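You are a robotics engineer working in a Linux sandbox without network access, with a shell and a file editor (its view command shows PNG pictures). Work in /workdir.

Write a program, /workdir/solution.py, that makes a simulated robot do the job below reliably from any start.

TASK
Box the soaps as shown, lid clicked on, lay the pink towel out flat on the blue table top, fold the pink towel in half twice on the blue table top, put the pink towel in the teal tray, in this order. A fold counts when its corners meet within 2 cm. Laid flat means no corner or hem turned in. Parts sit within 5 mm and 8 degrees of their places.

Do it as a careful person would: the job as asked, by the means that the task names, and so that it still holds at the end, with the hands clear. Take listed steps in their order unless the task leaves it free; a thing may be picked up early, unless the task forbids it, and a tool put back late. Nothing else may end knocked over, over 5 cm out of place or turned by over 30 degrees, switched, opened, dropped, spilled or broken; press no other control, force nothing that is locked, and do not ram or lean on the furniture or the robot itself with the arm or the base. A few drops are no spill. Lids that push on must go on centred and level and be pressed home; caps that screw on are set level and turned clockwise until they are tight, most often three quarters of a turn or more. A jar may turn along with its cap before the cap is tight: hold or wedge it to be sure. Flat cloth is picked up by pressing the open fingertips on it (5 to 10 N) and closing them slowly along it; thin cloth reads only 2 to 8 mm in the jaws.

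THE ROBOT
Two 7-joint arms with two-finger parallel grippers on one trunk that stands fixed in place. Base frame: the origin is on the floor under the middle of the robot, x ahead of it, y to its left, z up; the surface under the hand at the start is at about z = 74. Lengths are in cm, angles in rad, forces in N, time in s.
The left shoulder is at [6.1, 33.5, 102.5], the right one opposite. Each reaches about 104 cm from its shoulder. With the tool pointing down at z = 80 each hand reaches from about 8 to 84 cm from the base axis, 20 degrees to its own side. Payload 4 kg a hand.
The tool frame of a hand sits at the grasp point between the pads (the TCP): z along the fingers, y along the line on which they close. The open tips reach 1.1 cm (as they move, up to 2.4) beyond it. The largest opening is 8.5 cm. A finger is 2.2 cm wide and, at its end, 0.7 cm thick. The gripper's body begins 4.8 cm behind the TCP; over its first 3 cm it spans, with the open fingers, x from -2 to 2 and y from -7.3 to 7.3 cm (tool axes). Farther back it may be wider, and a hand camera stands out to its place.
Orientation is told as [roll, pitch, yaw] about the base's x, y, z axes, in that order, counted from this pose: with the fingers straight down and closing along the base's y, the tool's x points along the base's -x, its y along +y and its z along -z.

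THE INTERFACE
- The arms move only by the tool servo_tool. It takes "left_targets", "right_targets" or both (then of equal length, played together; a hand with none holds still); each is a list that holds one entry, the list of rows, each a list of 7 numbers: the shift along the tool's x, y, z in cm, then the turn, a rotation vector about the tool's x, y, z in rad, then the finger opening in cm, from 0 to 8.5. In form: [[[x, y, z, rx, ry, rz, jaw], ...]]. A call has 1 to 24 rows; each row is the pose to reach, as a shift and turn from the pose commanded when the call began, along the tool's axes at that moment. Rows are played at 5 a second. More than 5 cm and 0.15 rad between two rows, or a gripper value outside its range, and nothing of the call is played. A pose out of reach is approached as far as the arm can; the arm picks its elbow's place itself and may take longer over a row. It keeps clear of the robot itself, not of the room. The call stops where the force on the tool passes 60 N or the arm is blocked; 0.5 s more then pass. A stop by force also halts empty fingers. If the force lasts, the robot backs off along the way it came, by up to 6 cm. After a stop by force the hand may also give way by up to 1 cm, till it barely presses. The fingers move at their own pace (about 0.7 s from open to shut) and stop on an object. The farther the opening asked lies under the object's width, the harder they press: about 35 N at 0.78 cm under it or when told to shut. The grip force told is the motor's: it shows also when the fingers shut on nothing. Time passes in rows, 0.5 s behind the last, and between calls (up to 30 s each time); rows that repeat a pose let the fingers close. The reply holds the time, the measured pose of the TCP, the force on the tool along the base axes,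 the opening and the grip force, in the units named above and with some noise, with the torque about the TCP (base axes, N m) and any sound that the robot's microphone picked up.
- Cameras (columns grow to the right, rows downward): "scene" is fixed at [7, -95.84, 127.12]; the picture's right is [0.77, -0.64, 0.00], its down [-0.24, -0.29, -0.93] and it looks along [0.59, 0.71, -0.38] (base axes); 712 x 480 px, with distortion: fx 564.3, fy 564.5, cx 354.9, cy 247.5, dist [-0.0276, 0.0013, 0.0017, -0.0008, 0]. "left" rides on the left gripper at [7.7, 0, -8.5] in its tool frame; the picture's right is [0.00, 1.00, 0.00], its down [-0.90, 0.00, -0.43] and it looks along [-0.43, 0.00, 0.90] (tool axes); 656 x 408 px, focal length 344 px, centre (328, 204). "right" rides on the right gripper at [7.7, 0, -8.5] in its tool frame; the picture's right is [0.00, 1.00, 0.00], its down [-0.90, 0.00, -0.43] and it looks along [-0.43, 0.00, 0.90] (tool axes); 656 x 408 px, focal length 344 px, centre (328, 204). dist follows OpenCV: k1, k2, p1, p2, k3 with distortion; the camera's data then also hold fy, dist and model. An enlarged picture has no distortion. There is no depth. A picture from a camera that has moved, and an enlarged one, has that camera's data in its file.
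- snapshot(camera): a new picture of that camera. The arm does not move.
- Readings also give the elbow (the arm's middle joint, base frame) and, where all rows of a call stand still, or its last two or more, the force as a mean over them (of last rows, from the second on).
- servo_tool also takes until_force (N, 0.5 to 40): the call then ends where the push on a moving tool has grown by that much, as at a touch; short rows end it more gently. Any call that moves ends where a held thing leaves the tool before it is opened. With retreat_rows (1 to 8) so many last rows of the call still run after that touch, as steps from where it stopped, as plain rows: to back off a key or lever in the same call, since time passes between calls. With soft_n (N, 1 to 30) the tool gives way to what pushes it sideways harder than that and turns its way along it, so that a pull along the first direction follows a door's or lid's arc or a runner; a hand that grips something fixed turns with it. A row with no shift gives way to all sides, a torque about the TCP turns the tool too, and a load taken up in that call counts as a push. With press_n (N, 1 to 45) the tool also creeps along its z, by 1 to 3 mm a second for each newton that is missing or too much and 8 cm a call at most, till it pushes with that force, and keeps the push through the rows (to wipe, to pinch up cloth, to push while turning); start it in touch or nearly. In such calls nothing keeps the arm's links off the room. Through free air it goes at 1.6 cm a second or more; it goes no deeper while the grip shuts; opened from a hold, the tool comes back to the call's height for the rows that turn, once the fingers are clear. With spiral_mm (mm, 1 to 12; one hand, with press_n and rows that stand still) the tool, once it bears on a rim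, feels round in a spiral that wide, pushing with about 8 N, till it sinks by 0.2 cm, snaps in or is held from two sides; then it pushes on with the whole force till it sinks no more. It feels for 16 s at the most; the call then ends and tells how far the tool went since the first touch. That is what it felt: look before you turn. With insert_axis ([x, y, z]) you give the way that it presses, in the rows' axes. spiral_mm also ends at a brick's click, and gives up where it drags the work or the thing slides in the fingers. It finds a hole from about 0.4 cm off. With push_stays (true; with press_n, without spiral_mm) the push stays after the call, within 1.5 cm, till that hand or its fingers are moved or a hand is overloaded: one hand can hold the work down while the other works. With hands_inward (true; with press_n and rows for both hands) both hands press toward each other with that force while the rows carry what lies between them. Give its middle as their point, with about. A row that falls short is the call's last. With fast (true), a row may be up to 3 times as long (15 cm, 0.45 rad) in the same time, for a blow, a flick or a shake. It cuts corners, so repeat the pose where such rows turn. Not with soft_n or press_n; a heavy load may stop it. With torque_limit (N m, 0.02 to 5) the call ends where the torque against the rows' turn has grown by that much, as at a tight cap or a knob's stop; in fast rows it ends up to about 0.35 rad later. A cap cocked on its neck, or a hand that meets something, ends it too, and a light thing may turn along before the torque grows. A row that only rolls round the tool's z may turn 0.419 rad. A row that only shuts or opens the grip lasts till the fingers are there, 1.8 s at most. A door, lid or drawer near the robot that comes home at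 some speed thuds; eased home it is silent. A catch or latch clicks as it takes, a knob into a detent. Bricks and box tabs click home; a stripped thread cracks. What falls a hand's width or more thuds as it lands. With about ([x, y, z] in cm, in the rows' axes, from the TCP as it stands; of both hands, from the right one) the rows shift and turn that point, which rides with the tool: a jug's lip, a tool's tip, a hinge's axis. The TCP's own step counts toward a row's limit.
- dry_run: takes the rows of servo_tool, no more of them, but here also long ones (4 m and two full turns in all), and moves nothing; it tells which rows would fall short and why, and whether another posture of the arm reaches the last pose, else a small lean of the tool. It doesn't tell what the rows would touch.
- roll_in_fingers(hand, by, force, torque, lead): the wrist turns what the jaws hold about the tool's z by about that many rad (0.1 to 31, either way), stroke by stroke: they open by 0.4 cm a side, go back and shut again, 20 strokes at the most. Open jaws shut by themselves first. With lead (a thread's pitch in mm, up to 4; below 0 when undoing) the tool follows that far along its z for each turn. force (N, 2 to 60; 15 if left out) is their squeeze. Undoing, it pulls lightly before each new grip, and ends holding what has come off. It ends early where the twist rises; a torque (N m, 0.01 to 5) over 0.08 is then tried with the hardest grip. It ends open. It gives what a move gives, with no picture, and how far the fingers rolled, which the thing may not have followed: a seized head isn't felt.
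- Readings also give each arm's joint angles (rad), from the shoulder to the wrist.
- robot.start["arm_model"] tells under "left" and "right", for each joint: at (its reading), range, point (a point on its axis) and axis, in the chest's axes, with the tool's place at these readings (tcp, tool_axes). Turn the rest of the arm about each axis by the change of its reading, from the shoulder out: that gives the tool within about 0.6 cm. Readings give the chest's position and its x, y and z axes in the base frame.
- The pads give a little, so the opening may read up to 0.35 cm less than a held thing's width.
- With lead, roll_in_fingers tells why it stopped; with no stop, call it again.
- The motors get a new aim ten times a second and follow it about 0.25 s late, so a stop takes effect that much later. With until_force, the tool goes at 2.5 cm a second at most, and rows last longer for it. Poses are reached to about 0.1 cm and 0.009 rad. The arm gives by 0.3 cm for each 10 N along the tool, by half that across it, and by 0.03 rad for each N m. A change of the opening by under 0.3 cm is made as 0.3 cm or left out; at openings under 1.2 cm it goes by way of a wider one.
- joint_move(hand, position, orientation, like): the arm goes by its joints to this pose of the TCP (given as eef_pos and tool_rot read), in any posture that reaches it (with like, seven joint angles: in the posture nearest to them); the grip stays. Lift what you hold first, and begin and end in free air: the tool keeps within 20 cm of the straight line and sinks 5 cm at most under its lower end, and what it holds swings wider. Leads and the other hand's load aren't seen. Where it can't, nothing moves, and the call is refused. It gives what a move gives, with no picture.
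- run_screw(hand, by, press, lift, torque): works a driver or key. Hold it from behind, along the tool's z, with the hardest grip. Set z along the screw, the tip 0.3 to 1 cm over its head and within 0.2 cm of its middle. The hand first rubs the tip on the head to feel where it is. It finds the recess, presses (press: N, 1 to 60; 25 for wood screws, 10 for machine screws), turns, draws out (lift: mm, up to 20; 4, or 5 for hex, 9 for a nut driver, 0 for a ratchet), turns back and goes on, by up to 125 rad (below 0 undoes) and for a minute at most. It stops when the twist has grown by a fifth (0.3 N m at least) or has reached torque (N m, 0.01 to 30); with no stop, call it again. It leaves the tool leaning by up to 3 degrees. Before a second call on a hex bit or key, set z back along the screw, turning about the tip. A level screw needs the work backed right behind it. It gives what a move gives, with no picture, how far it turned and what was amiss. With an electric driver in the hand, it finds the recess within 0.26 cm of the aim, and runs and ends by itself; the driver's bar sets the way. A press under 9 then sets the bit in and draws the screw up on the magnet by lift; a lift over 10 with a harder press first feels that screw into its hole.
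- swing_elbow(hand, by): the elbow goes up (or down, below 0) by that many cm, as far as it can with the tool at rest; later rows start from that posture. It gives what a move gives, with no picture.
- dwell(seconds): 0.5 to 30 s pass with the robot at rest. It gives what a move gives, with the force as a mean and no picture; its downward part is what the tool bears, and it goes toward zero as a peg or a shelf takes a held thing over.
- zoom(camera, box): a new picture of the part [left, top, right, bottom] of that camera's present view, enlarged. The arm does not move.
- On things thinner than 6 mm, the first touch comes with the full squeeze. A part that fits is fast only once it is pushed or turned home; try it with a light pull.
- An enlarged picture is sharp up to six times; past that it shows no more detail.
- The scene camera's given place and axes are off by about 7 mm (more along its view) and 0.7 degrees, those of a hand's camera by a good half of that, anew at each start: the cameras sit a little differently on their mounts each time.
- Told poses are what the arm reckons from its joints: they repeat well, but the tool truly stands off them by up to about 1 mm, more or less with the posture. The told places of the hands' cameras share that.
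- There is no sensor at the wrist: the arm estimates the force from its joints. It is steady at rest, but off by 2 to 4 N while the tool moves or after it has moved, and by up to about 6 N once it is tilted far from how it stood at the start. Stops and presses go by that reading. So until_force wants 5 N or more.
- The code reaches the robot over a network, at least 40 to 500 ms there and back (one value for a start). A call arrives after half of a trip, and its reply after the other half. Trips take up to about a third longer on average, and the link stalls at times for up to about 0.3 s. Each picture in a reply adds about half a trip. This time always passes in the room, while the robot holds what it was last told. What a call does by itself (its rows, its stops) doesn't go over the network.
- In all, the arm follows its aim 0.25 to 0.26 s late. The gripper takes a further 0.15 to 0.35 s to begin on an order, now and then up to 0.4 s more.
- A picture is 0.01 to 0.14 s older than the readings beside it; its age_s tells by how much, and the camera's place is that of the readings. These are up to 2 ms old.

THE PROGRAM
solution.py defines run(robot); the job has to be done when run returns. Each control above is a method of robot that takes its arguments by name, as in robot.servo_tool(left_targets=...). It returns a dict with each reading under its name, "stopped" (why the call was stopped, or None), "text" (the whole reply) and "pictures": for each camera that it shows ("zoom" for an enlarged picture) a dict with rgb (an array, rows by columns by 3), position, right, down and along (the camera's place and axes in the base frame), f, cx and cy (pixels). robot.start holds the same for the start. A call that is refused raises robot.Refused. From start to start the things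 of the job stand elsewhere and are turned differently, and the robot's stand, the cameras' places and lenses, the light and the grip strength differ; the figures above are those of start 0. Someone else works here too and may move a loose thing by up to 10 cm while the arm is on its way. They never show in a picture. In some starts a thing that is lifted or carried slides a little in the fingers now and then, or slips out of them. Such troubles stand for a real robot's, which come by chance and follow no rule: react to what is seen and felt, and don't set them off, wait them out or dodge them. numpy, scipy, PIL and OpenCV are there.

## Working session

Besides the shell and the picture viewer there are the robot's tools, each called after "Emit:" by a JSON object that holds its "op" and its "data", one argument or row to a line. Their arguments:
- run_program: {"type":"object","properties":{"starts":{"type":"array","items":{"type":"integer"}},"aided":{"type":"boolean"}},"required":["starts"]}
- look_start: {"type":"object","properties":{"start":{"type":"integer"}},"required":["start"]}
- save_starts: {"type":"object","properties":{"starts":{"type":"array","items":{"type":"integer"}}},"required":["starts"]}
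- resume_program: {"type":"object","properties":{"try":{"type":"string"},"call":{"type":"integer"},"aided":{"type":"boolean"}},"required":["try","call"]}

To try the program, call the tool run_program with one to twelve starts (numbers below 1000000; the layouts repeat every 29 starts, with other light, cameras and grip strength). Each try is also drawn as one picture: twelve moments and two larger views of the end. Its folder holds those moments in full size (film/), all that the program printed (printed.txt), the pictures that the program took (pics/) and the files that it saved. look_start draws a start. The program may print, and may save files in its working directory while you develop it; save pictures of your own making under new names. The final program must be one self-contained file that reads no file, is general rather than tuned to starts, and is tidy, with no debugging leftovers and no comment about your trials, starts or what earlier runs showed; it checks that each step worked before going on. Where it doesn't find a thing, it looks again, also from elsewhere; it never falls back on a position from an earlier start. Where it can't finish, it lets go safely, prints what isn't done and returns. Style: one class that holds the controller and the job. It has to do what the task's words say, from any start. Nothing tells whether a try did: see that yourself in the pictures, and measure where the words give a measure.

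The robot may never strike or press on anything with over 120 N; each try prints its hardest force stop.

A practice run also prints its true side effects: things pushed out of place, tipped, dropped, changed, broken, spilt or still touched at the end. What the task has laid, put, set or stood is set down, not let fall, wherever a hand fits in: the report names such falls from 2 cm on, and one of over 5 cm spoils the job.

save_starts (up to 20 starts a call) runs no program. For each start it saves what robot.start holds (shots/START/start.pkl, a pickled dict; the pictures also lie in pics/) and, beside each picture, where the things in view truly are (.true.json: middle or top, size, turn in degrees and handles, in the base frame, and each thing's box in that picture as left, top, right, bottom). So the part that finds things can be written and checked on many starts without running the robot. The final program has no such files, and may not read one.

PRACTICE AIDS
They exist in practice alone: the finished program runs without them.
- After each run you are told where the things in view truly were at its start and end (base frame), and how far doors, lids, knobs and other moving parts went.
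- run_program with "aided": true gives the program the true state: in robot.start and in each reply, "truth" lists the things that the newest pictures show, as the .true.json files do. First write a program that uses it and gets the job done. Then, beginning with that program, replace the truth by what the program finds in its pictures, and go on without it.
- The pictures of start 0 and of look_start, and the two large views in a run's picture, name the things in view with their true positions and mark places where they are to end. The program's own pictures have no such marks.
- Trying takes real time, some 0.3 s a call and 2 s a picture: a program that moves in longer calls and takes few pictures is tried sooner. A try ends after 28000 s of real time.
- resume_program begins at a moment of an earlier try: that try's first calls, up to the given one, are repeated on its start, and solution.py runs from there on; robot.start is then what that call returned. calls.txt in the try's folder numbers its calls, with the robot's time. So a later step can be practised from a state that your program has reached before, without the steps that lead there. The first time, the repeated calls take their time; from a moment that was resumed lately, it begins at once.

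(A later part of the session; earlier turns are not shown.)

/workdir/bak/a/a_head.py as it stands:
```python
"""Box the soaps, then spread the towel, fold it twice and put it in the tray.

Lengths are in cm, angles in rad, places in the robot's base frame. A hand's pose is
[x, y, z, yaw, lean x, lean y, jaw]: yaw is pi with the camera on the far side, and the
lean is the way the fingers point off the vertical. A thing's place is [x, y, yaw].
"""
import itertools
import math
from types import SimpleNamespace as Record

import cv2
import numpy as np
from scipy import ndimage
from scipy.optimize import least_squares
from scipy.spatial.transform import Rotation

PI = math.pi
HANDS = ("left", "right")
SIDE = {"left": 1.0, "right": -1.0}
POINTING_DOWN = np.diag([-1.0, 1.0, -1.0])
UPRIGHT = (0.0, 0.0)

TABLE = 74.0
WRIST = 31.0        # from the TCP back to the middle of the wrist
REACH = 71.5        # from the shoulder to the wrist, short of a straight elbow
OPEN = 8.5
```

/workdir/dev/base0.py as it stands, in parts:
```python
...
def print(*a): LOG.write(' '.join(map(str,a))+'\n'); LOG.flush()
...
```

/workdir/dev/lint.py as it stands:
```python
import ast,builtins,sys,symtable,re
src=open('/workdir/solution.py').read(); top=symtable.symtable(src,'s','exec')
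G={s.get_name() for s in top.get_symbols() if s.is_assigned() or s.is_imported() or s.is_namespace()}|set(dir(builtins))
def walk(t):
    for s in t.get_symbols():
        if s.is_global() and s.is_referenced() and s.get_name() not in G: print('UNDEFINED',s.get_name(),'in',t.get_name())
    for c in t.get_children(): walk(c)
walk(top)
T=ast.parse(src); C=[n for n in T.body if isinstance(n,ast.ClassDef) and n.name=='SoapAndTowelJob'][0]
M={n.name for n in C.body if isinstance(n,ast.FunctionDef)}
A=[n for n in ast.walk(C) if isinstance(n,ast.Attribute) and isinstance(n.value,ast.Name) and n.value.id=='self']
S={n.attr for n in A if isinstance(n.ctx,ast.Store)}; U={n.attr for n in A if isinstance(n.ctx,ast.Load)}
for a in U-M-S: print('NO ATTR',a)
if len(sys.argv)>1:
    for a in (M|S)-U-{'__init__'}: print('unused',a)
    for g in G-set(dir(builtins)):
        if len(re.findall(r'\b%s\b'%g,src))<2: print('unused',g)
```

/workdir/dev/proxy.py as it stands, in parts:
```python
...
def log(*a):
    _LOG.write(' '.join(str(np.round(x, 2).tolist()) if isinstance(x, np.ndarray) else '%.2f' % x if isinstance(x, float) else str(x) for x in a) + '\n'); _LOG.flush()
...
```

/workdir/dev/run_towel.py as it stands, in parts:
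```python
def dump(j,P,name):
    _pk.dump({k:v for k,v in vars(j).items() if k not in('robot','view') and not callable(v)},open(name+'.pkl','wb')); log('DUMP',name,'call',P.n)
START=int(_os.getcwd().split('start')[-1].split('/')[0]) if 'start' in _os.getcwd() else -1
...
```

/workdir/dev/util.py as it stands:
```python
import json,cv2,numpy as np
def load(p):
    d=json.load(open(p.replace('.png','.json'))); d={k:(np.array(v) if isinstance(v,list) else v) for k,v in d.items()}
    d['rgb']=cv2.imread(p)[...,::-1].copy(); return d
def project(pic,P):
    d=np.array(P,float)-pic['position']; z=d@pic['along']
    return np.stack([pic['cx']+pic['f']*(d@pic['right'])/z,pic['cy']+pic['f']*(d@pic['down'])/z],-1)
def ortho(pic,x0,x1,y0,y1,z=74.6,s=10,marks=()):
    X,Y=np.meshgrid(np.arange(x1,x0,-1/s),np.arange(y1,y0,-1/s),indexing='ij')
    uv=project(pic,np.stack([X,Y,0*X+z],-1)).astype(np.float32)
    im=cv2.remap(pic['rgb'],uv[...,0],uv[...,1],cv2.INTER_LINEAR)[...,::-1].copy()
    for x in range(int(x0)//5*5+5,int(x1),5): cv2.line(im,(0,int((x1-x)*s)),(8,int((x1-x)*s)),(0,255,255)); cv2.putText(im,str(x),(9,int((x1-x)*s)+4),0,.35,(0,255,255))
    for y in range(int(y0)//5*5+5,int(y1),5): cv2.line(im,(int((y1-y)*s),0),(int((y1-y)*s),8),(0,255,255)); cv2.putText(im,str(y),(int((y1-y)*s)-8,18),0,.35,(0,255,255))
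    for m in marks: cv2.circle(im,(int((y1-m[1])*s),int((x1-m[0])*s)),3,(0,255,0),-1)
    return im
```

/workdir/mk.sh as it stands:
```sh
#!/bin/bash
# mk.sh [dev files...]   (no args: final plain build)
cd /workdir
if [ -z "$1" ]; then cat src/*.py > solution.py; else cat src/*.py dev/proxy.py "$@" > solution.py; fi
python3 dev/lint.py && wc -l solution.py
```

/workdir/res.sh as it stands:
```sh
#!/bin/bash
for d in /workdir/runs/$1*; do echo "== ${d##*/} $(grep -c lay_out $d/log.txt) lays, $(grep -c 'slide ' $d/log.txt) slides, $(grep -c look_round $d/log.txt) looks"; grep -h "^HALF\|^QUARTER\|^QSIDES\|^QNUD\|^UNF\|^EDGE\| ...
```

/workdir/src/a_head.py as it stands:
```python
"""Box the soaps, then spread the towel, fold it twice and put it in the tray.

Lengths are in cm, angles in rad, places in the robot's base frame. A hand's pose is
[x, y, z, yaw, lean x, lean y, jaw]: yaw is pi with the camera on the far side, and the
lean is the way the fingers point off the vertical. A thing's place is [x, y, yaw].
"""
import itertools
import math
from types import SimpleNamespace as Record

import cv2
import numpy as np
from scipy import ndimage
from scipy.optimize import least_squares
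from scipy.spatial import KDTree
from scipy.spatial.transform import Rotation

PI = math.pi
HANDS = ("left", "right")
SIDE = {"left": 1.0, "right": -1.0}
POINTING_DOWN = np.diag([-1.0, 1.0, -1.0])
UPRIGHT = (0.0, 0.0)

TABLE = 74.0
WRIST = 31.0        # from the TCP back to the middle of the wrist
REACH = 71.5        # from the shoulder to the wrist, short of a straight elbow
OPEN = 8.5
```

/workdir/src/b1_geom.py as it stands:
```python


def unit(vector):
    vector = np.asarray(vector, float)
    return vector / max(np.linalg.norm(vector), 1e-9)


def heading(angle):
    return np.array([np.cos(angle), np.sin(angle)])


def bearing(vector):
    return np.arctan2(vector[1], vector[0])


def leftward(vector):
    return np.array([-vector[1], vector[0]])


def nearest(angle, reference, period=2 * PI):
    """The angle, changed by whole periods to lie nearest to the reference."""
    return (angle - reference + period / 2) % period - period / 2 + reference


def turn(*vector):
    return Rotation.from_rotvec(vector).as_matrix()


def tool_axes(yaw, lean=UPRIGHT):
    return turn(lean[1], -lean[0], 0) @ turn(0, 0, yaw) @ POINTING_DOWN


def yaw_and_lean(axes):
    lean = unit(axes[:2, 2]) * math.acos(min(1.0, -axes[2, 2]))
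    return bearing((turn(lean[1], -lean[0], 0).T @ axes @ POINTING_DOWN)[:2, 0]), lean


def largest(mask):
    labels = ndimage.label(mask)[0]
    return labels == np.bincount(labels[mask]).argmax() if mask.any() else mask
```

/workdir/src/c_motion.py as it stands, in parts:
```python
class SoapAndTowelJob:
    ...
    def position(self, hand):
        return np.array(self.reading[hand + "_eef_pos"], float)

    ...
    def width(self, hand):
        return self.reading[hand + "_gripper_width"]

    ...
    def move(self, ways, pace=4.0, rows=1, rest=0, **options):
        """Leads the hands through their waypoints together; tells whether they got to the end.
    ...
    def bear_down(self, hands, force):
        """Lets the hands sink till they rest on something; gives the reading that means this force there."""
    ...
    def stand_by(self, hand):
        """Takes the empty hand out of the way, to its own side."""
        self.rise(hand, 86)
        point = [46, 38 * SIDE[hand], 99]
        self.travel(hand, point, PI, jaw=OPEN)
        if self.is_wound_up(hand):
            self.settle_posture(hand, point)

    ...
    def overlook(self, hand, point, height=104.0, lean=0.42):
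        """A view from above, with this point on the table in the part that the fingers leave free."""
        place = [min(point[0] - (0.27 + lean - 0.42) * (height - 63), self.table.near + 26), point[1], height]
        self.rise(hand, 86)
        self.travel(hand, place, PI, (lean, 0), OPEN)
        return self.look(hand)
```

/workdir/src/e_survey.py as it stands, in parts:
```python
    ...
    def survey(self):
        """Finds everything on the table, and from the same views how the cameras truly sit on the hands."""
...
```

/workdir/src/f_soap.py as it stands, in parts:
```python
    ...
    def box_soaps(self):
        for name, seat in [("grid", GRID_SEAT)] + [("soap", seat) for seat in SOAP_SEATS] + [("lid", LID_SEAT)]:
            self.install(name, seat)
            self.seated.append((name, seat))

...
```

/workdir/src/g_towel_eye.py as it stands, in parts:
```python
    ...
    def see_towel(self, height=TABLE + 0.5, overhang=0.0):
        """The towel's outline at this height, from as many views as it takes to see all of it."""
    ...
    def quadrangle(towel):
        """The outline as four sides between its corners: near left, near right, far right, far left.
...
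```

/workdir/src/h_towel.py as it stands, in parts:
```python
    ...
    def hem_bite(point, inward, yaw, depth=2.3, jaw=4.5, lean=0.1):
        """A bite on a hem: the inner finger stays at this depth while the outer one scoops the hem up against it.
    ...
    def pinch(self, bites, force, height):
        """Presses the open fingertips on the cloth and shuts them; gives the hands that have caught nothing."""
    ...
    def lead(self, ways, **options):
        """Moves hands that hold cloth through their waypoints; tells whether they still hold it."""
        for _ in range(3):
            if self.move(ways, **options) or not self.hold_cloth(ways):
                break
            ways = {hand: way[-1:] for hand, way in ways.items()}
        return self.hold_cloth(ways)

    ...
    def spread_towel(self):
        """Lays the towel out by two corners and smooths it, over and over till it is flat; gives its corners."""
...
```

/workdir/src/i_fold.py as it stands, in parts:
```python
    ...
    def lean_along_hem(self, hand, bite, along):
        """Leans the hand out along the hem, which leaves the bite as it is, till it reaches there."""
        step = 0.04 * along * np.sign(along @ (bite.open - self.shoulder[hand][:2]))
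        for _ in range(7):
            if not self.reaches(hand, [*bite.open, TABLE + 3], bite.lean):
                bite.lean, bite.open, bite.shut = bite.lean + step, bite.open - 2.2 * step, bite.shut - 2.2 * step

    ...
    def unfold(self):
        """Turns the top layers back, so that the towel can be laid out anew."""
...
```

View /workdir/tmp/m.png

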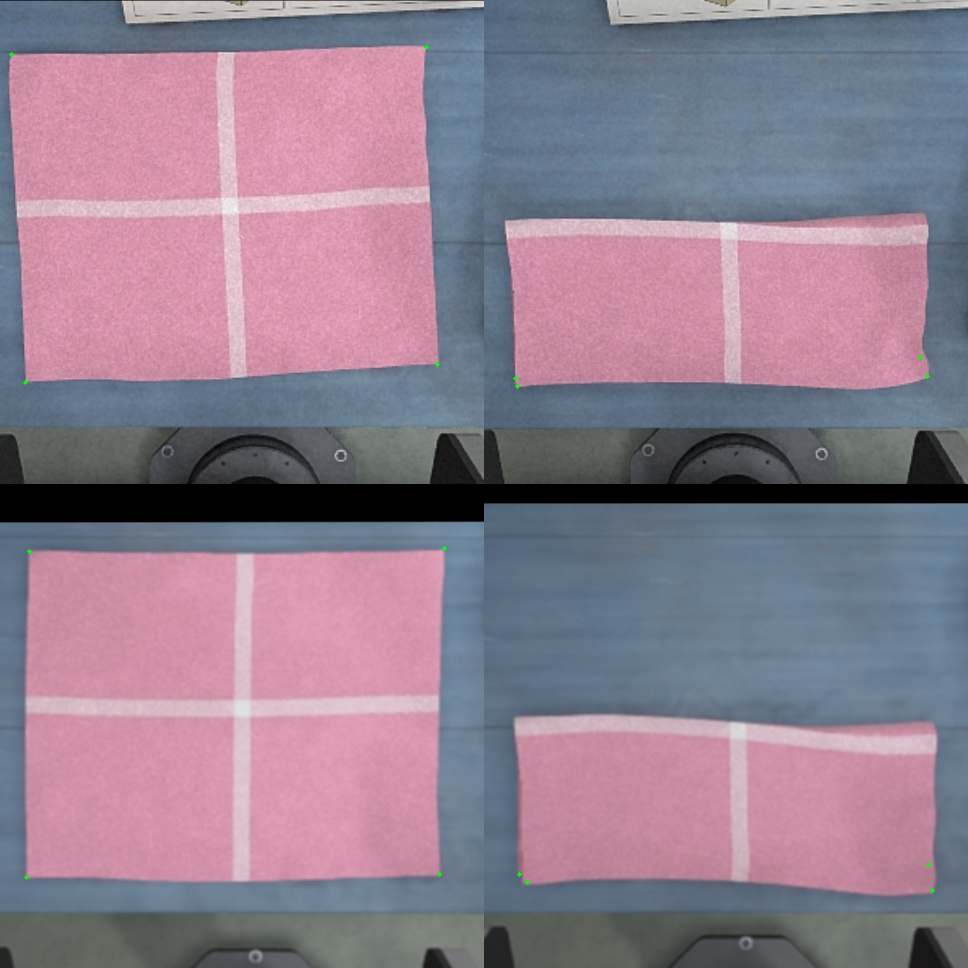

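```bash
cd /workdir
cat > dev/s_e.py <<'E'
def C(P): return np.array(P.T['pink towel'][0]['own_corners'])
def order(P,c): return np.linalg.norm(c[:,None]-C(P)[:,:2],axis=2).argmin(1)
V=dict(peek=lambda tag:None)
def zoomat(P,q,r=40):
    c=P.start['pictures']['scene']; q=(np.array(q)-c['position'])@np.array([c[k] for k in('right','down','along')]).T; x,y=np.array([c['cx'],c['cy']])+c['f']*q[:2]/q[2]
    P.zoom(camera='scene',box=[int(x-1.5*r),int(y-r),int(x+1.5*r),int(y+r)])
def fold1(j,P,corners,mode,look):
    along=unit(corners[1]-corners[0]); bites,goals,inw={},{},{}
    for hand, far, near in zip(HANDS, corners[[3, 2]], corners[:2]):
        inward=inw[hand]=unit(near - far)
        bites[hand] = j.hem_bite(far + 1.6 * SIDE[hand] * unit(corners[2] - corners[3]), inward, -SIDE[hand] * PI / 2, *dict(deep=(3.3,5.5,0.1)).get(mode,()))
        j.lean_along_hem(hand, bites[hand], along)
        goals[hand] = near + 1.0 * SIDE[hand] * along - dict(deep=2.8,lean=2.7).get(mode,1.8) * inward + 1.2 * along
    if j.pinch(bites, 8, TABLE + 4.5): return None
    w=[j.width(h) for h in HANDS]
    if look: zoomat(P,j.position('right')-[0,0,1.5])
    shares = (1 - np.cos(np.linspace(0, PI, 9)[1:])) / 2
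    end={h:inw[h]*dict(lean=-0.5).get(mode,0.14) for h in HANDS}
    j.lead({h: [dict(at=[*b.shut + (goals[h] - b.shut) * s, TABLE+3.7 + 9 * abs(math.sin(PI * s))], lean=b.lean * (1 - s)+end[h]*s) for s in shares] for h, b in bites.items()}, pace=2)
    if look: zoomat(P,j.position('right')-[0,0,1.5])
    w+=[j.width(h) for h in HANDS]
    if mode=='lean':
        j.move({h:[dict(by=[*1.3*-inw[h],-0.2])] for h in HANDS},rows=3) if 0 else None
        j.move({h:[dict(jaw=2.0)] for h in HANDS},rows=3,rest=2)
        j.move({h:[dict(by=[*2.0*inw[h],2.5]),dict(by=[0,0,6])] for h in HANDS},pace=0.8)
    else:
        jaw=6.0 if mode=='deep' else 5.0
        f=j.bear_down(HANDS,4)
        j.move({h:[dict(by=[*inw[h]*(jaw-0.5)/2,0],jaw=jaw)] for h in HANDS},rows=11,rest=2,press_n=f)
        if look: zoomat(P,j.position('right')-[0,0,1.5])
        j.move({h:[dict(by=[0,0,2]),dict(by=[0,0,7])] for h in HANDS},pace=2)
    j.stand_by('right'); return np.array(w)
def STAGES(j,P,stage):
    f=j.see_towel; n=[0]
    def g(*a):
        n[0]+=1
        if n[0]>40: raise RuntimeError('enough')
        return f(*a)
    j.see_towel=g
    j.survey(); j.stand_by('right'); j.box_soaps(); dump(j,P,'boxed')
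    for cycle in range(6):
        mode=('pin','lean','deep')[(START+cycle)%3]
        c=j.spread_towel(); k=order(P,c); F=C(P)[k,:2]
        w=fold1(j,P,c,mode,cycle<1)
        if w is None: log('HALF missed',mode); continue
        s=j.quadrangle(j.see_towel(75.1)); T=C(P)[k,:2]; A=np.array([-unit(c[0]-c[3]),-unit(c[1]-c[0])]).T
        log('HALF',mode,'w',w,'L',(T[3]-T[0])@A,'R',(T[2]-T[1])@A,'crept',(T-F)[:2]@A,'meas',(c-F)[:,0],'z',C(P)[k[[3,2]],2])
        j.overlook('left',s.corners[0]+[0,8],94); j.overlook('left',s.corners[1]+[0,-8],94)
        if P.t>1500: break
        j.unfold(); log('UNFOLDED')
E
./mk.sh dev/run_towel.py dev/s_e.py
```

```text
1620 solution.py
```

Emit:
{"op": "run_program", "data": {
  "starts": [3,1,2,4],
  "aided": true
}}

```text
start 3: the program ran to its end; ended at 1627 s after 887 calls; force stops 0; side effects: none; picture: runs/040_start3/film.png
truly, at the start (base frame, cm): soap dish middle [58.4, 34.0, 75.1], turned -172.0 degrees; drain grid middle [43.0, 15.1, 75.4], turned -10.0 degrees; green soap middle [39.2, 32.8, 75.2], turned 73.0 degrees; green soap middle [57.3, 7.3, 75.2], turned 68.0 degrees; soap dish lid middle [62.9, 20.8, 75.4], turned -5.0 degrees; pink towel middle [50.4, -8.6, 76.0], its own corners [[60.0, -7.3, 74.4], [51.7, -18.3, 74.3], [49.3, -22.9, 76.1], [50.3, 3.7, 74.5]], 29% lying open; blue table top top [69.2, -8.0, 74.0], turned -90.0 degrees; towel tray top [58.1, -39.5, 74.4], turned -99.0 degrees; teal tray middle [58.1, -39.5, 75.7], turned -99.0 degrees
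truly, at the end (base frame, cm): soap dish middle [58.5, 34.0, 75.1], turned -172.0 degrees; soap dish lid middle [58.5, 34.0, 76.6], turned 8.0 degrees; pink towel middle [48.2, 1.4, 75.2], its own corners [[48.2, 20.8, 74.3], [49.3, -12.1, 74.3], [50.7, -19.9, 74.3], [52.9, 14.5, 74.3]], 40% lying open; blue table top top [69.2, -8.0, 74.0], turned -90.0 degrees; towel tray top [58.1, -39.5, 74.4], turned -99.0 degrees; teal tray middle [58.1, -39.5, 75.7], turned -99.0 degrees
, in g
    try: r = f(*a, **k)
             ~^^^^^^^^^
  File "solution.py", line 1236, in spread_towel
    raise RuntimeError("the towel does not lie flat")
RuntimeError: the towel does not lie flat

start 1: the program ran to its end; ended at 1490 s after 743 calls; force stops 0; side effects: wash towel on the floor; picture: runs/040_start1/film.png
truly, at the start (base frame, cm): soap dish middle [56.1, 25.8, 75.1], turned -96.0 degrees; drain grid middle [42.1, 26.0, 75.4], turned -92.0 degrees; green soap middle [53.3, 43.9, 75.2], turned 16.0 degrees; green soap middle [38.7, 14.7, 75.2], turned -88.0 degrees; soap dish lid middle [82.7, 34.6, 75.4], turned -15.0 degrees; pink towel middle [54.7, -5.5, 76.1], its own corners [[64.4, -7.6, 74.3], [53.4, -15.1, 74.3], [51.0, -19.2, 76.3], [58.3, 4.1, 75.9]], 31% lying open; blue table top top [69.2, -3.0, 74.0], turned -90.0 degrees; towel tray top [56.4, -33.2, 74.4], turned -73.0 degrees; teal tray middle [56.4, -33.2, 75.7], turned -73.0 degrees; leaflet middle [80.6, 6.2, 87.3], turned -96.0 degrees
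truly, at the end (base frame, cm): soap dish middle [51.3, 35.7, 75.1], turned 0.0 degrees; soap dish lid middle [51.3, 35.7, 76.6], turned 0.0 degrees; pink towel middle [32.0, 19.1, 1.5], its own corners [[35.5, -2.8, 0.3], [26.3, 24.8, 0.3], [29.2, 41.2, 0.3], [26.7, 7.1, 0.3]], 38% lying open; blue table top top [69.2, -3.0, 74.0], turned -90.0 degrees; towel tray top [56.4, -33.2, 74.4], turned -73.0 degrees; teal tray middle [56.4, -33.2, 75.7], turned -73.0 degrees
530, in g
    try: r = f(*a, **k)
             ~^^^^^^^^^
  File "solution.py", line 1049, in see_towel
    raise RuntimeError("the towel is not to be seen")
RuntimeError: the towel is not to be seen

start 2: the program ran to its end; ended at 1805 s after 768 calls; force stops 0; side effects: none; picture: runs/040_start2/film.png
truly, at the start (base frame, cm): soap dish middle [45.6, 23.1, 75.1], turned 164.0 degrees; drain grid middle [48.5, 53.4, 75.4], turned 160.0 degrees; green soap middle [42.5, 37.0, 75.2], turned 148.0 degrees; green soap middle [72.8, 21.1, 75.2], turned -159.0 degrees; soap dish lid middle [64.9, 33.4, 75.4], turned 123.0 degrees; pink towel middle [56.8, 1.5, 76.0], its own corners [[64.8, 7.8, 75.7], [63.7, -6.0, 74.3], [64.3, -11.9, 74.3], [49.7, 12.5, 75.6]], 33% lying open; blue table top top [64.2, 2.0, 74.0], turned -90.0 degrees; towel tray top [51.9, -36.7, 74.4], turned -105.0 degrees; leaflet middle [81.7, -10.1, 87.3], turned -83.0 degrees; teal tray middle [51.9, -36.7, 75.7], turned -105.0 degrees
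truly, at the end (base frame, cm): soap dish middle [46.2, 35.7, 75.1], turned -180.0 degrees; soap dish lid middle [46.2, 35.7, 76.6], turned 180.0 degrees; pink towel middle [41.2, 3.1, 74.5], its own corners [[33.1, 22.0, 74.3], [32.8, -15.6, 74.3], [35.9, -15.9, 74.9], [35.9, 21.9, 74.9]], 58% lying open; towel tray top [51.9, -36.7, 74.4], turned -105.0 degrees; teal tray middle [51.9, -36.7, 75.7], turned -105.0 degrees

start 4: the program ran to its end; ended at 557 s after 288 calls; force stops 0; side effects: wash towel on the floor; picture: runs/040_start4/film.png
truly, at the start (base frame, cm): soap dish middle [58.4, 38.5, 75.1], turned 85.0 degrees; drain grid middle [48.0, 31.6, 75.4], turned -75.0 degrees; green soap middle [50.4, 18.1, 75.2], turned 6.0 degrees; green soap middle [42.3, 6.9, 75.2], turned -55.0 degrees; soap dish lid middle [78.7, 24.5, 75.4], turned -73.0 degrees; pink towel middle [49.7, -5.9, 76.0], its own corners [[57.9, 0.1, 74.5], [56.3, -13.7, 74.3], [58.8, -17.5, 74.8], [40.4, 3.7, 75.0]], 32% lying open; blue table top top [69.2, -3.0, 74.0], turned -90.0 degrees; towel tray top [53.1, -41.2, 74.4], turned -63.0 degrees; leaflet middle [84.2, -10.6, 87.3], turned -82.0 degrees; teal tray middle [53.1, -41.2, 75.7], turned -63.0 degrees
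truly, at the end (base frame, cm): soap dish middle [58.5, 38.5, 75.1], turned 85.0 degrees; soap dish lid middle [58.5, 38.5, 76.6], turned 85.0 degrees; pink towel middle [29.9, -9.7, 2.0], its own corners [[40.3, -18.7, 0.4], [21.1, -11.9, 4.8], [27.0, 7.9, 0.5], [32.0, -16.0, 0.3]], 32% lying open; blue table top top [69.2, -3.0, 74.0], turned -90.0 degrees; towel tray top [53.1, -41.2, 74.4], turned -63.0 degrees; teal tray middle [53.1, -41.2, 75.7], turned -63.0 degrees
530, in g
    try: r = f(*a, **k)
             ~^^^^^^^^^
  File "solution.py", line 1049, in see_towel
    raise RuntimeError("the towel is not to be seen")
RuntimeError: the towel is not to be seen
```

```bash
cd /workdir; W=200 ./res.sh 040; for s in 4 1; do echo == $s; grep -v "quadrangle\|see_towel\|^  File\|^    [a-z~^]" runs/040_start$s/log.txt | sed 's/, /,/g; s/ F\[[^]]*\]//g' | cut -c1-190 | tail -16; done
```

```text
== 040_start1 8 lays, 1 slides, 0 looks
HALF lean w [0.35,0.28,0.33,0.28] L [0.66,-1.56] R [1.42,-0.92] crept [[0.94,0.43],[0.13,0.29]] meas [-0.07,-0.27,0.36,0.26] z [76.0,74.9]
UNFOLDED
HALF deep w [0.47,0.25,0.47,0.25] L [-1.75,-1.5] R [0.18,-0.5] crept [[-0.09,0.3],[0.09,-0.2]] meas [-0.46,-0.44,0.21,0.07] z [75.7,75.4]
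UNFOLDED
    raise RuntimeError("the towel is not to be seen")
RuntimeError: the towel is not to be seen
END 00:35:56 1489.90 2698.51
== 040_start2 9 lays, 0 slides, 0 looks
HALF deep w [0.36,0.4,0.36,0.4] L [-0.73,-1.58] R [-0.72,-1.28] crept [[-0.21,-0.49],[-0.79,0.72]] meas [-0.12,-0.08,0.22,0.07] z [76.5,75.0]
UNFOLDED
HALF pin w [0.32,0.28,0.32,0.28] L [-0.62,0.28] R [-0.37,-0.41] crept [[-0.31,0.09],[-0.42,0.29]] meas [-0.56,-0.33,0.46,0.02] z [75.3,75.6]
UNFOLDED
HALF lean w [0.24,0.32,0.24,0.32] L [2.09,-1.76] R [3.69,-1.51] crept [[0.8,0.18],[0.1,0.2]] meas [-0.23,-0.02,0.21,0.07] z [75.2,74.8]
UNFOLDED
HALF deep w [0.36,0.4,0.36,0.4] L [-0.49,-1.01] R [0.31,-1.0] crept [[0.31,-0.7],[-1.8,-0.22]] meas [-0.43,-0.23,0.02,0.29] z [75.1,75.7]
UNFOLDED
HALF pin w [0.8,0.28,0.76,0.28] L [-0.98,-0.99] R [0.32,-1.0] crept [[0.09,0.3],[-0.51,0.3]] meas [-0.25,-0.21,0.33,0.34] z [75.8,75.0]
UNFOLDED
HALF lean w [0.28,0.28,0.24,0.28] L [2.8,-0.1] R [3.1,-0.3] crept [[0.4,0.1],[0.2,-0.2]] meas [-0.34,-0.22,0.25,0.22] z [74.9,74.9]
END 00:42:38 1803.80 3100.58
== 040_start3 9 lays, 0 slides, 1 looks
HALF pin w [0.35,0.32,0.35,0.32] L [-0.66,-0.79] R [0.03,-1.0] crept [[0.11,0.2],[-0.88,0.22]] meas [0.03,-0.31,0.29,0.12] z [75.7,75.1]
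UNFOLDED
HALF lean w [0.35,0.29,0.35,0.29] L [1.35,-1.82] R [3.45,-1.76] crept [[0.71,0.29],[-0.99,0.42]] meas [-0.14,-0.09,0.42,-0.01] z [75.0,74.3]
UNFOLDED
    raise RuntimeError("the towel does not lie flat")
RuntimeError: the towel does not lie flat
END 00:40:39 1627.40 2984.19
== 040_start4 3 lays, 2 slides, 0 looks
HALF lean w [0.32,0.28,0.28,0.28] L [1.15,-1.64] R [2.55,-1.49] crept [[0.51,0.18],[0.11,0.2]] meas [-0.12,-0.17,0.07,0.07] z [75.0,74.9]
UNFOLDED
    raise RuntimeError("the towel is not to be seen")
RuntimeError: the towel is not to be seen
END 00:04:41 557.10 823.75
== 4
   ! #261 {'left hand out of reach,approached as far as': 'row 1 (row 1: joint 6,7 at its end (1 is at the shoulder); short by 2.6 cm and 0.052 rad)'}
   ! #262 {'left hand out of reach,approached as far as': 'row 1 (row 1: joint 6,7 at its end (1 is at the shoulder); short by 3.9 cm and 0.087 rad)'}
   ! #263 row 8 (left hand): the held thing left the tool; the comman
   ! #264 {'left hand out of reach,approached as far as': 'row 15 (row 15: joint 6,7 at its end (1 is at the shoulder); short by 2.3 cm and 0.0 rad)'}
   ! #270 {'left hand out of reach,approached as far as': 'row 7 (row 7: joint 6,7 at its end (1 is at the shoulder); short by 0.0 cm and 0.0 rad)'}
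   ! #271 {'left hand out of reach,approached as far as': 'row 4 (row 4: joint 6,7 at its end (1 is at the shoulder); short by 0.0 cm and 0.0 rad)'}
   ! #272 {'left hand out of reach,approached as far as': 'row 2 (row 2: joint 6,7 at its end (1 is at the shoulder); short by 0.0 cm and 0.0 rad)'}
   ! #273 {'left hand out of reach,approached as far as': 'row 2 (row 2: joint 6,7 at its end (1 is at the shoulder); short by 0.0 cm and 0.0 rad)'}
 #275 538s lay_out  -> None l [42.7,20.5,87.9,1.6] w6.08 r [45.3,-12.1,86.3,1.6] w6.08
Traceback (most recent call last):
RuntimeError: the towel is not to be seen

END 00:04:41 557.10 823.75
== 1
   ! #721 {'left hand out of reach,approached as far as': 'row 4 (row 4: joint 6,7 at its end (1 is at the shoulder); short by 0.0 cm and 0.0 rad)'}
   ! #722 {'left hand out of reach,approached as far as': 'row 2 (row 2: joint 6,7 at its end (1 is at the shoulder); short by 0.0 cm and 0.0 rad)'}
   ! #723 {'left hand out of reach,approached as far as': 'row 2 (row 2: joint 6,7 at its end (1 is at the shoulder); short by 0.0 cm and 0.0 rad)'}
   ! #724 {'left hand out of reach,approached as far as': 'row 2 (row 2: joint 6,7 at its end (1 is at the shoulder); short by 0.0 cm and 0.0 rad)'}
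   ! #725 {'left hand out of reach,approached as far as': 'row 2 (row 2: joint 6,7 at its end (1 is at the shoulder); short by 0.0 cm and 0.0 rad)'}
   ! #726 {'left hand out of reach,approached as far as': 'row 1 (row 1: joint 6,7 at its end (1 is at the shoulder); short by 0.0 cm and 0.0 rad)'}
   ! #727 {'left hand out of reach,approached as far as': 'row 1 (row 1: joint 6,7 at its end (1 is at the shoulder); short by 0.0 cm and 0.0 rad)'}
   ! #728 {'left hand out of reach,approached as far as': 'row 2 (row 2: joint 6,7 at its end (1 is at the shoulder); short by 0.0 cm and 0.0 rad)'}
 #730 1468s lay_out  -> None l [43.3,19.4,88.0,1.6] w6.00 r [49.2,-9.1,86.3,4.9] w6.08
Traceback (most recent call last):
RuntimeError: the towel is not to be seen

END 00:35:56 1489.90 2698.51
```

```bash
cd /workdir; sed -n '/UNFOLDED/,$p' runs/040_start4/log.txt | sed 's/, /,/g; s/ F\[[^]]*\]//g; s/hand out of reach,approached as far as//; s/(1 is at the shoulder)//' | cut -c1-170 | head -24; cat > tmp/t.py <<'E'
exec(open('/workdir/dev/off.py').read())
for st,a,b in ((4,215,290),(1,660,740)):
  for s in pickle.load(open('runs/040_start%d/shots.pkl'%st,'rb')):
    if a<s['n']<b: r=s['reading']; print(st,s['n'],np.round(r['left_eef_pos']),r['left_joint angles'],r['right_joint angles'])
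m=pickle.load(open(glob.glob('shots/*/start.pkl')[0],'rb'))['arm_model']
print([j['range'] for j in m['left']['joints']] if 'joints' in m['left'] else m['left'])
E
python3 tmp/t.py; cat dev/ik.py
```

```text
UNFOLDED
 #195 396s see_towel  -> towel 
      TRUE [[39.4,23.5,75.0],[37.5,-12.9,74.8],[41.4,-14.2,75.3],[39.1,20.1,75.0]] top 77.0 open 0.51
 #195 396s quadrangle towel -> {corners=[[38.9,24.3],[37.5,-12.6],[54.4,-15.3],[53.1,23.4]] gaps=[0.7,0.2,0.6,0.6] stray=1.23 bends=[1.4,1.4,1.3,1.3] sides=[36.9,17.0,38.
 #195 396s make_room towel -> True lane 4.0 near 34.2 far 67.8 
 #205 421s pinch  -> [] l [41.1,21.9,78.1,4.7] w0.32 r [39.4,-11.2,77.8,4.6] w0.44
 #227 462s lay_out  -> None l [64.2,27.8,84.7,4.7] w6.08 r [64.2,-19.9,85.4,4.7] w5.96
 #234 472s see_towel  -> towel 
      TRUE [[43.6,8.3,74.4],[64.1,-21.5,76.8],[43.2,-3.8,74.7],[67.1,23.4,75.5]] top 77.6 open 0.55
 #234 472s quadrangle towel -> {corners=[[43.3,8.3],[42.9,-3.8],[65.3,-22.7],[67.7,23.8]] gaps=[0.8,0.7,0.2,0.3] stray=3.81 bends=[1.2,1.1,2.5,2.1] sides=[12.2,29.3,46.6,
 #234 472s make_room towel -> True lane 4.0 near 34.2 far 67.8 
 #243 495s pinch  -> [] l [45.8,-3.7,77.8,2.4] w0.36 r [64.3,-21.2,77.4,2.1] w0.24
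   ! #245 {'left ': 'row 7 (row 7: joint 6,7 at its end ; short by 3.8 cm and 0.105 rad)'}
   ! #246 {'left ': 'row 1 (row 1: joint 6,7 at its end ; short by 3.6 cm and 0.105 rad)'}
   ! #247 {'left ': 'row 1 (row 1: joint 6,7 at its end ; short by 3.6 cm and 0.105 rad)'}
   ! #248 {'left ': 'row 1 (row 1: joint 6,7 at its end ; short by 3.7 cm and 0.105 rad)'}
   ! #249 {'left ': 'row 1 (row 1: joint 6,7 at its end ; short by 3.6 cm and 0.105 rad)'}
   ! #250 {'left ': 'row 1 (row 1: joint 6,7 at its end ; short by 3.6 cm and 0.105 rad)'}
   ! #251 {'left ': 'row 1 (row 1: joint 6,7 at its end ; short by 3.8 cm and 0.105 rad)'}
   ! #252 {'left ': 'row 1 (row 1: joint 6,7 at its end ; short by 3.7 cm and 0.087 rad)'}
   ! #253 {'left ': 'row 1 (row 1: joint 6,7 at its end ; short by 3.7 cm and 0.087 rad)'}
   ! #254 {'left ': 'row 1 (row 1: joint 6,7 at its end ; short by 3.8 cm and 0.105 rad)'}
   ! #255 {'left ': 'row 1 (row 1: joint 6,7 at its end ; short by 3.7 cm and 0.087 rad)'}
   ! #256 {'left ': 'row 1 (row 1: joint 6,7 at its end ; short by 3.7 cm and 0.087 rad)'}
4 232 [ 55.   4. 107.] [-0.033, 0.691, -1.388, 1.508, -1.923, -1.398, 1.721] [-0.049, 0.276, 0.099, 1.723, -0.028, 1.141, 0.157]
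4 234 [ 40.   4. 115.] [-0.065, 0.483, -1.587, 1.482, -2.229, -1.609, 1.693] [-0.049, 0.276, 0.099, 1.723, -0.028, 1.141, 0.157]
4 278 [ 55.   4. 107.] [-0.024, 0.897, -1.672, 1.508, -1.688, -1.667, 1.642] [-0.059, 0.274, 0.087, 1.723, -0.024, 1.145, 0.148]
4 280 [ 40.   4. 115.] [-0.023, 0.621, -1.754, 1.477, -2.086, -1.765, 1.585] [-0.059, 0.274, 0.087, 1.723, -0.024, 1.145, 0.148]
4 282 [ 39.  25. 115.] [-0.874, 0.717, -2.3, 1.78, -2.194, -1.752, 1.831] [-0.059, 0.276, 0.087, 1.721, -0.024, 1.145, 0.148]
4 284 [ 39. -15. 115.] [0.74, 0.749, -1.197, 0.874, -1.984, -1.843, 1.679] [-0.059, 0.276, 0.087, 1.723, -0.024, 1.143, 0.148]
4 286 [ 39.   0. 115.] [0.122, 0.522, -1.503, 1.398, -2.196, -1.656, 1.641] [-0.059, 0.276, 0.087, 1.721, -0.024, 1.143, 0.15]
4 288 [ 39.  25. 115.] [-0.897, 0.696, -2.29, 1.778, -2.201, -1.731, 1.854] [-0.059, 0.276, 0.087, 1.721, -0.024, 1.145, 0.15]
1 696 [ 55.  11. 107.] [-2.334, -0.243, -2.8, 1.662, -2.901, -0.77, 2.517] [-0.117, 0.281, 0.016, 1.719, -0.009, 1.145, 0.133]
1 698 [ 40.   5. 115.] [-1.932, -0.112, -2.737, 1.503, -2.869, -1.251, 2.283] [-0.117, 0.283, 0.016, 1.717, -0.009, 1.145, 0.133]
1 700 [ 23.  28. 115.] [-1.653, 0.623, -2.909, 1.972, -2.606, -1.644, 1.925] [-0.117, 0.283, 0.016, 1.717, -0.009, 1.145, 0.133]
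1 733 [ 55.  10. 107.] [-0.222, 0.895, -1.766, 1.632, -1.71, -1.646, 1.672] [-0.126, 0.281, -0.002, 1.712, 0.003, 1.152, 0.12]
1 735 [ 40.   5. 115.] [-0.061, 0.607, -1.761, 1.491, -2.105, -1.747, 1.595] [-0.126, 0.281, -0.002, 1.712, 0.003, 1.152, 0.12]
1 737 [ 39.  25. 115.] [-0.86, 0.724, -2.302, 1.78, -2.182, -1.766, 1.824] [-0.126, 0.283, -0.002, 1.712, 0.003, 1.152, 0.122]
1 739 [ 39. -15. 115.] [0.726, 0.742, -1.218, 0.883, -1.983, -1.841, 1.681] [-0.126, 0.283, -0.002, 1.712, 0.003, 1.152, 0.122]
{'at': [0.02199, 0.21502, -0.44349, 1.55107, 0.0932, 1.39591, 2.66913], 'range': [[-3.05433, 3.05433], [-2.19911, 2.19911], [-3.05433, 3.05433], [0.03491, 2.53073], [-3.05433, 3.05433], [-2.04204, 2.04204], [-3.05433, 3.05433]], 'point': [[6.0, 33.0, -12.84], [6.01, 33.54, 0.0], [10.52, 34.08, 20.55], [14.73, 33.41, 41.16], [32.72, 23.49, 37.61], [42.0, 18.73, 35.77], [42.0, 18.71, 19.02]], 'axis': [[0.0, 0.0, -1.0], [0.022, 0.9998, 0.0], [0.2134, -0.0047, 0.977], [0.439, 0.8938, -0.0916], [0.8768, -0.4484, -0.1735], [0.4553, 0.8903, 0.0], [0.0004, -0.0002, -1.0]], 'slides': [False, False, False, False, False, False, False], 'tcp': [42.01, 18.7, 4.82], 'tool_axes': [[-1.0, 0.0003, -0.0004], [0.0003, 1.0, -0.0002], [0.0004, -0.0002, -1.0]]}
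import pickle, numpy as np, math
from scipy.spatial.transform import Rotation as R
from scipy.optimize import least_squares
exec(open('/workdir/src/a_head.py').read()); exec(open('/workdir/src/b1_geom.py').read())
S=pickle.load(open('/workdir/shots/2/start.pkl','rb')); AM=S['arm_model']; CH=np.array(S['chest position'])
def fk(hand,q):
    m=AM[hand]; M=np.eye(4); pts=[]
    for k in range(7):
        p=np.array(m['point'][k]); a=np.array(m['axis'][k]); pts.append(M[:3,:3]@p+M[:3,3]+CH)
        T=np.eye(4); T[:3,:3]=R.from_rotvec(a*(q[k]-m['at'][k])).as_matrix(); T[:3,3]=p-T[:3,:3]@p; M=M@T
    return M[:3,:3]@np.array(m['tcp'])+M[:3,3]+CH, M[:3,:3]@np.array(m['tool_axes']).T, pts
def ik(hand,p,A,q0,w=0.02):
    lo,hi=np.array(AM[hand]['range']).T
    def f(q):
        a,B,_=fk(hand,q); return np.r_[a-p,30*R.from_matrix(B@A.T).as_rotvec(),w*(q-q0)]
    r=least_squares(f,np.clip(q0,lo+.06,hi-.06),bounds=(lo+.05,hi-.05)); return r.x,np.linalg.norm(r.fun[:6])
if __name__=='__main__':
    print(np.round(fk('right',S['right_joint angles'])[1],2),S['right_tool_rot'],np.round(fk('right',S['right_joint angles'])[2],1))
    for near in (29,39):
      for az,lean in ((70,1.3),(80,1.3),(60,1.3),(70,1.0),(55,1.0)):
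        for flip in (1,-1):
            a=math.radians(az); q=np.array([0.67,0.3,0,1.7,0,1.1,0.]); yaw=a+flip*PI/2
            q[6]=nearest(yaw,PI+.5)-PI-.5
            for s in np.linspace(0,1,12):
                p=np.array([44,-22,100])*(1-s)+s*np.array([near-2,-17,75.3]); q,e=ik('right',p,tool_axes(yaw,heading(a)*lean*s),q,0.3)
            q,e=ik('right',p,tool_axes(yaw,heading(a)*lean),q); P=fk('right',q)
            print(near,az,lean,flip,np.round(q,2),'err %.1f'%e,'elbow',np.round(P[2][3]),'wrist',np.round(P[2][5]),'cam',np.round(P[1][:,0],1))
```

```bash
cd /workdir; cat > tmp/t.py <<'E'
exec(open('/workdir/dev/off.py').read())
for st in (4,1,2,3):
  last=None; out=[]
  for s in pickle.load(open('runs/040_start%d/shots.pkl'%st,'rb')):
    r=s['reading']; q=np.array(r['left_joint angles']); bad=(abs(q[2])>1.2 or abs(q[4])>1.2,q[5]<0)
    if bad!=last: print(st,s['n'],bad,np.round(r['left_eef_pos']),np.round(q,1).tolist())
    last=bad
E
python3 tmp/t.py; for s in 1 3; do echo == $s; grep "pinch\|lay_out\|TRUE\|^HALF\|UNF\|settle\|smooth\|draw_cl" runs/040_start$s/log.txt | sed 's/, /,/g; s/ F\[[^]]*\]//g; s/TRUE.*top/top/; s/ -> None//' | cut -c1-100 | awk '/top/{printf " {%s}", $4; next}{printf "\n%s",$0}' | tail -32; done
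```

```text
4 0 (np.False_, np.False_) [ 48.  25. 105.] [-0.2, 0.4, -0.6, 1.5, 0.2, 1.4, 2.8]
4 162 (np.False_, np.True_) [41. 20. 78.] [0.1, 0.8, -0.6, 2.5, -1.0, -0.8, -1.1]
4 169 (np.True_, np.True_) [ 40.   4. 115.] [0.0, 0.8, -1.9, 1.5, -2.0, -1.9, 1.5]
1 0 (np.False_, np.False_) [ 50.  38. 104.] [0.6, 0.5, 1.1, 1.5, -0.4, 1.4, -2.6]
1 206 (np.False_, np.True_) [40. 18. 78.] [1.0, 0.7, 0.5, 2.5, -0.2, -0.4, -2.2]
1 211 (np.True_, np.True_) [ 39.   3. 115.] [-0.0, 0.5, -1.6, 1.4, -2.2, -1.7, 1.7]
2 0 (np.True_, np.False_) [ 45.  31. 109.] [-0.8, 0.7, -1.7, 1.5, 0.7, 1.7, 2.4]
2 4 (np.False_, np.False_) [ 37.  24. 104.] [0.2, -0.2, -0.2, 2.2, 0.2, 0.8, -0.5]
2 353 (np.True_, np.True_) [ 34.   5. 115.] [0.0, 0.1, -1.2, 1.6, -2.6, -1.4, 1.9]
3 0 (np.False_, np.False_) [ 42.  19. 107.] [0.0, 0.2, -0.4, 1.6, 0.1, 1.4, 2.7]
3 188 (np.True_, np.False_) [ 32.   4. 115.] [-0.0, 0.1, -1.2, 1.6, 0.5, 1.4, -1.3]
3 204 (np.False_, np.False_) [ 54.   4. 107.] [0.2, 0.4, -0.8, 1.5, 0.9, 1.1, -1.2]
3 293 (np.True_, np.True_) [ 40.   3. 115.] [0.1, 0.8, -1.9, 1.5, -1.9, -2.0, 1.5]
== 1
 #174 329s smooth_out [[35.6,19.9],[40.1,-17.7],[66.8,-15.1],[65.7,22.4]]  {0.99}
 #187 358s smooth_out [[36.3,20.3],[39.8,-17.5],[67.5,-15.1],[66.1,22.9]]  {1.0}
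#203 395s pinch  -> [] l [64.4,21.3,77.4,4.8] w0.35 r [66.6,-13.4,77.7,1.7] w0.28 {0.52}
HALF lean w [0.35,0.28,0.33,0.28] L [0.66,-1.56] R [1.42,-0.92] crept [[0.94,0.43],[0.13,0.29]] meas {0.52}
#226 449s pinch  -> [] l [41.1,17.7,78.5,1.6] w0.65 r [43.0,-13.8,78.2,4.8] w0.47
UNFOLDED {0.52}
 #246 493s pinch  -> [] l [39.0,19.5,77.9,4.8] w0.35 r [39.3,-13.4,77.9,1.5] w0.28
 #259 524s lay_out  l [63.9,21.8,84.9,4.7] w6.05 r [64.0,-13.9,84.9,1.6] w6.00 {1.0}
 #275 555s smooth_out [[34.9,21.6],[36.2,-16.4],[65.2,-14.3],[64.4,22.4]]  {1.0}
#287 585s pinch  -> [] l [64.3,22.0,77.5,4.8] w0.47 r [64.7,-12.8,77.5,1.6] w0.25 {0.52}
HALF deep w [0.47,0.25,0.47,0.25] L [-1.75,-1.5] R [0.18,-0.5] crept [[-0.09,0.3],[0.09,-0.2]] meas  {0.52}
#308 644s pinch  -> [] l [39.7,19.1,78.4,2.5] w0.40 r [41.4,-12.2,78.5,4.8] w0.88
UNFOLDED {0.5}
 #335 693s pinch  -> [right,left] l [52.2,21.1,90.0,4.1] w4.00 r [53.5,-13.4,88.4,1.7] w4.00 {0.5}
 #350 724s pinch  -> [left,right] l [37.7,20.0,90.0,4.8] w4.00 r [40.9,-13.7,89.3,1.7] w4.00 {0.5}
 #372 769s pinch  -> [left] l [51.2,21.5,90.0,3.8] w4.00 r [53.2,-13.8,86.8,2.4] w3.95 {0.51}
 #388 804s pinch  -> [right,left] l [53.1,20.3,90.0,4.1] w4.00 r [53.4,-14.3,88.9,2.4] w3.95 {0.51}
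 #406 842s pinch  -> [] l [39.2,20.0,78.0,2.6] w0.53 r [42.1,-14.4,77.8,4.2] w0.68
 #432 895s lay_out  l [42.6,20.7,83.9,2.4] w6.08 r [45.6,-12.5,88.2,4.7] w6.05 {0.48}
 #447 930s pinch  -> [] l [42.6,24.1,77.8,4.4] w0.35 r [35.8,-2.6,78.0,4.7] w0.45
 #474 980s lay_out  l [54.9,19.9,96.2,9.0] w6.00 r [51.4,-10.8,95.5,4.7] w5.95 {0.32}
 #485 1005s draw_clear towel [54.7,27.7]  {0.32}
 #497 1028s draw_clear towel [54.7,27.3]  {0.31}
 #518 1070s pinch  -> [] l [53.6,19.4,79.2,2.9] w0.68 r [59.8,-3.2,77.6,2.0] w0.40
 #556 1121s lay_out  l [54.3,20.2,86.3,2.5] w6.05 r [49.5,-10.4,95.2,1.6] w6.00 {0.4}
 #578 1156s pinch  -> [left,right] l [43.2,14.3,90.0,4.7] w4.00 r [53.7,-9.5,87.2,2.8] w4.00 {0.4}
 #592 1193s pinch  -> [] l [53.3,22.1,78.7,3.2] w1.25 r [43.5,-3.2,78.1,4.6] w0.60
 #619 1250s lay_out  l [55.9,20.3,93.0,9.0] w6.05 r [51.3,-10.4,92.8,4.7] w6.05 {0.24}
 #637 1303s pinch  -> [] l [65.1,27.9,77.5,3.1] w0.33 r [50.7,16.1,77.6,4.2] w0.28
 #691 1396s lay_out  l [45.2,25.8,98.5,9.1] w6.00 r [45.1,-15.5,100.7,4.7] w6.05 {0.31}
 #708 1437s pinch  -> [] l [36.6,28.3,77.8,2.5] w0.33 r [49.9,7.3,77.5,4.8] w0.40
 #730 1468s lay_out  l [43.3,19.4,88.0,1.6] w6.00 r [49.2,-9.1,86.3,4.9] w6.08== 3
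 #216 439s pinch  -> [] l [62.7,21.4,77.9,4.8] w0.43 r [66.1,-13.0,78.2,1.7] w0.41
 #229 466s lay_out  l [63.7,23.0,85.1,4.7] w6.03 r [63.7,-15.0,84.7,1.6] w6.03 {0.87}
 #244 499s pinch  -> [] l [41.6,21.0,77.8,4.7] w0.29 r [41.5,-12.7,77.8,1.6] w0.35
 #257 526s lay_out  l [63.8,22.2,85.0,4.7] w6.00 r [63.7,-14.4,85.0,1.6] w6.03 {0.97}
 #272 556s smooth_out [[36.9,21.6],[38.1,-16.5],[66.1,-15.3],[65.6,21.9]]  {1.0}
#285 588s pinch  -> [] l [65.1,21.0,77.6,4.7] w0.35 r [65.7,-13.3,77.2,1.6] w0.29 {0.56}
HALF lean w [0.35,0.29,0.35,0.29] L [1.35,-1.82] R [3.45,-1.76] crept [[0.71,0.29],[-0.99,0.42]] mea {0.56}
#316 656s pinch  -> [left] l [39.7,12.6,90.4,2.4] w4.00 r [40.6,-10.9,80.3,4.7] w4.03
#325 676s pinch  -> [] l [43.2,18.5,78.4,2.4] w0.35 r [42.2,-10.7,78.3,4.7] w0.43
UNFOLDED {0.57}
 #349 728s pinch  -> [right,left] l [55.3,18.7,90.0,4.0] w4.00 r [50.9,-15.9,89.2,1.6] w4.00 {0.57}
 #363 759s pinch  -> [] l [41.7,21.0,77.9,4.6] w0.29 r [36.7,-12.8,77.7,4.4] w0.35
 #399 825s lay_out  l [51.7,23.4,90.0,8.4] w6.00 r [51.4,-14.7,91.2,4.7] w6.00 {0.58}
 #422 868s pinch  -> [left,right] l [39.9,24.3,90.0,4.8] w4.00 r [45.7,-9.6,87.5,1.8] w4.00 {0.59}
 #435 896s draw_clear towel [54.9,28.0]  {0.57}
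 #458 928s pinch  -> [left,right] l [39.7,20.2,89.9,4.7] w4.09 r [44.5,-13.5,87.2,1.8] w4.09 {0.58}
 #478 970s pinch  -> [] l [50.2,18.9,78.4,2.8] w1.04 r [64.4,-6.0,77.3,2.2] w0.41
 #504 1011s lay_out  l [50.1,18.9,85.9,2.6] w6.09 r [52.7,-9.4,94.3,1.8] w6.00 {0.42}
 #524 1043s pinch  -> [left,right] l [39.9,20.3,90.0,4.9] w4.00 r [50.6,-12.6,88.2,1.9] w4.00 {0.43}
 #544 1083s pinch  -> [] l [50.0,19.0,78.2,2.8] w0.87 r [58.0,-9.4,77.8,1.9] w0.35
 #570 1124s lay_out  l [50.4,19.5,85.6,2.7] w6.00 r [50.8,-10.8,88.9,1.7] w6.00 {0.38}
 #593 1168s pinch  -> [left] l [54.0,24.4,90.0,4.1] w4.09 r [56.5,-3.4,87.2,2.0] w4.03 {0.38}
 #610 1204s pinch  -> [left] l [52.4,24.9,90.0,3.9] w4.00 r [57.5,-3.4,88.4,2.1] w3.97 {0.39}
 #626 1238s pinch  -> [right,left] l [54.1,24.6,90.0,4.1] w4.00 r [57.9,-3.3,88.9,2.0] w4.00 {0.38}
 #648 1278s pinch  -> [left] l [52.4,24.7,90.0,3.9] w4.00 r [57.7,-4.5,86.9,3.0] w4.00 {0.39}
 #661 1310s pinch  -> [] l [43.4,13.8,78.0,2.5] w0.61 r [45.6,-4.4,77.6,1.6] w0.29
 #732 1389s lay_out  l [51.8,20.9,88.3,2.1] w6.09 r [47.2,-19.5,102.2,1.6] w6.03 {0.37}
 #754 1432s pinch  -> [right] l [52.9,23.7,90.0,4.1] w4.03 r [43.5,-8.3,87.6,1.5] w4.00 {0.39}
 #774 1466s pinch  -> [] l [53.4,24.0,81.0,3.9] w0.29 r [54.0,-6.6,78.1,4.5] w0.43
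 #799 1514s lay_out  l [44.8,21.0,100.2,6.7] w6.03 r [43.4,-12.3,104.7,4.7] w6.00 {0.21}
 #816 1553s pinch  -> [] l [39.8,-4.5,78.4,3.3] w0.43 r [38.7,-20.0,77.6,4.1] w0.61
 #887 1627s lay_out  l [48.4,14.0,94.8,2.3] w6.00 r [47.2,-19.3,102.7,4.8] w6.00
```

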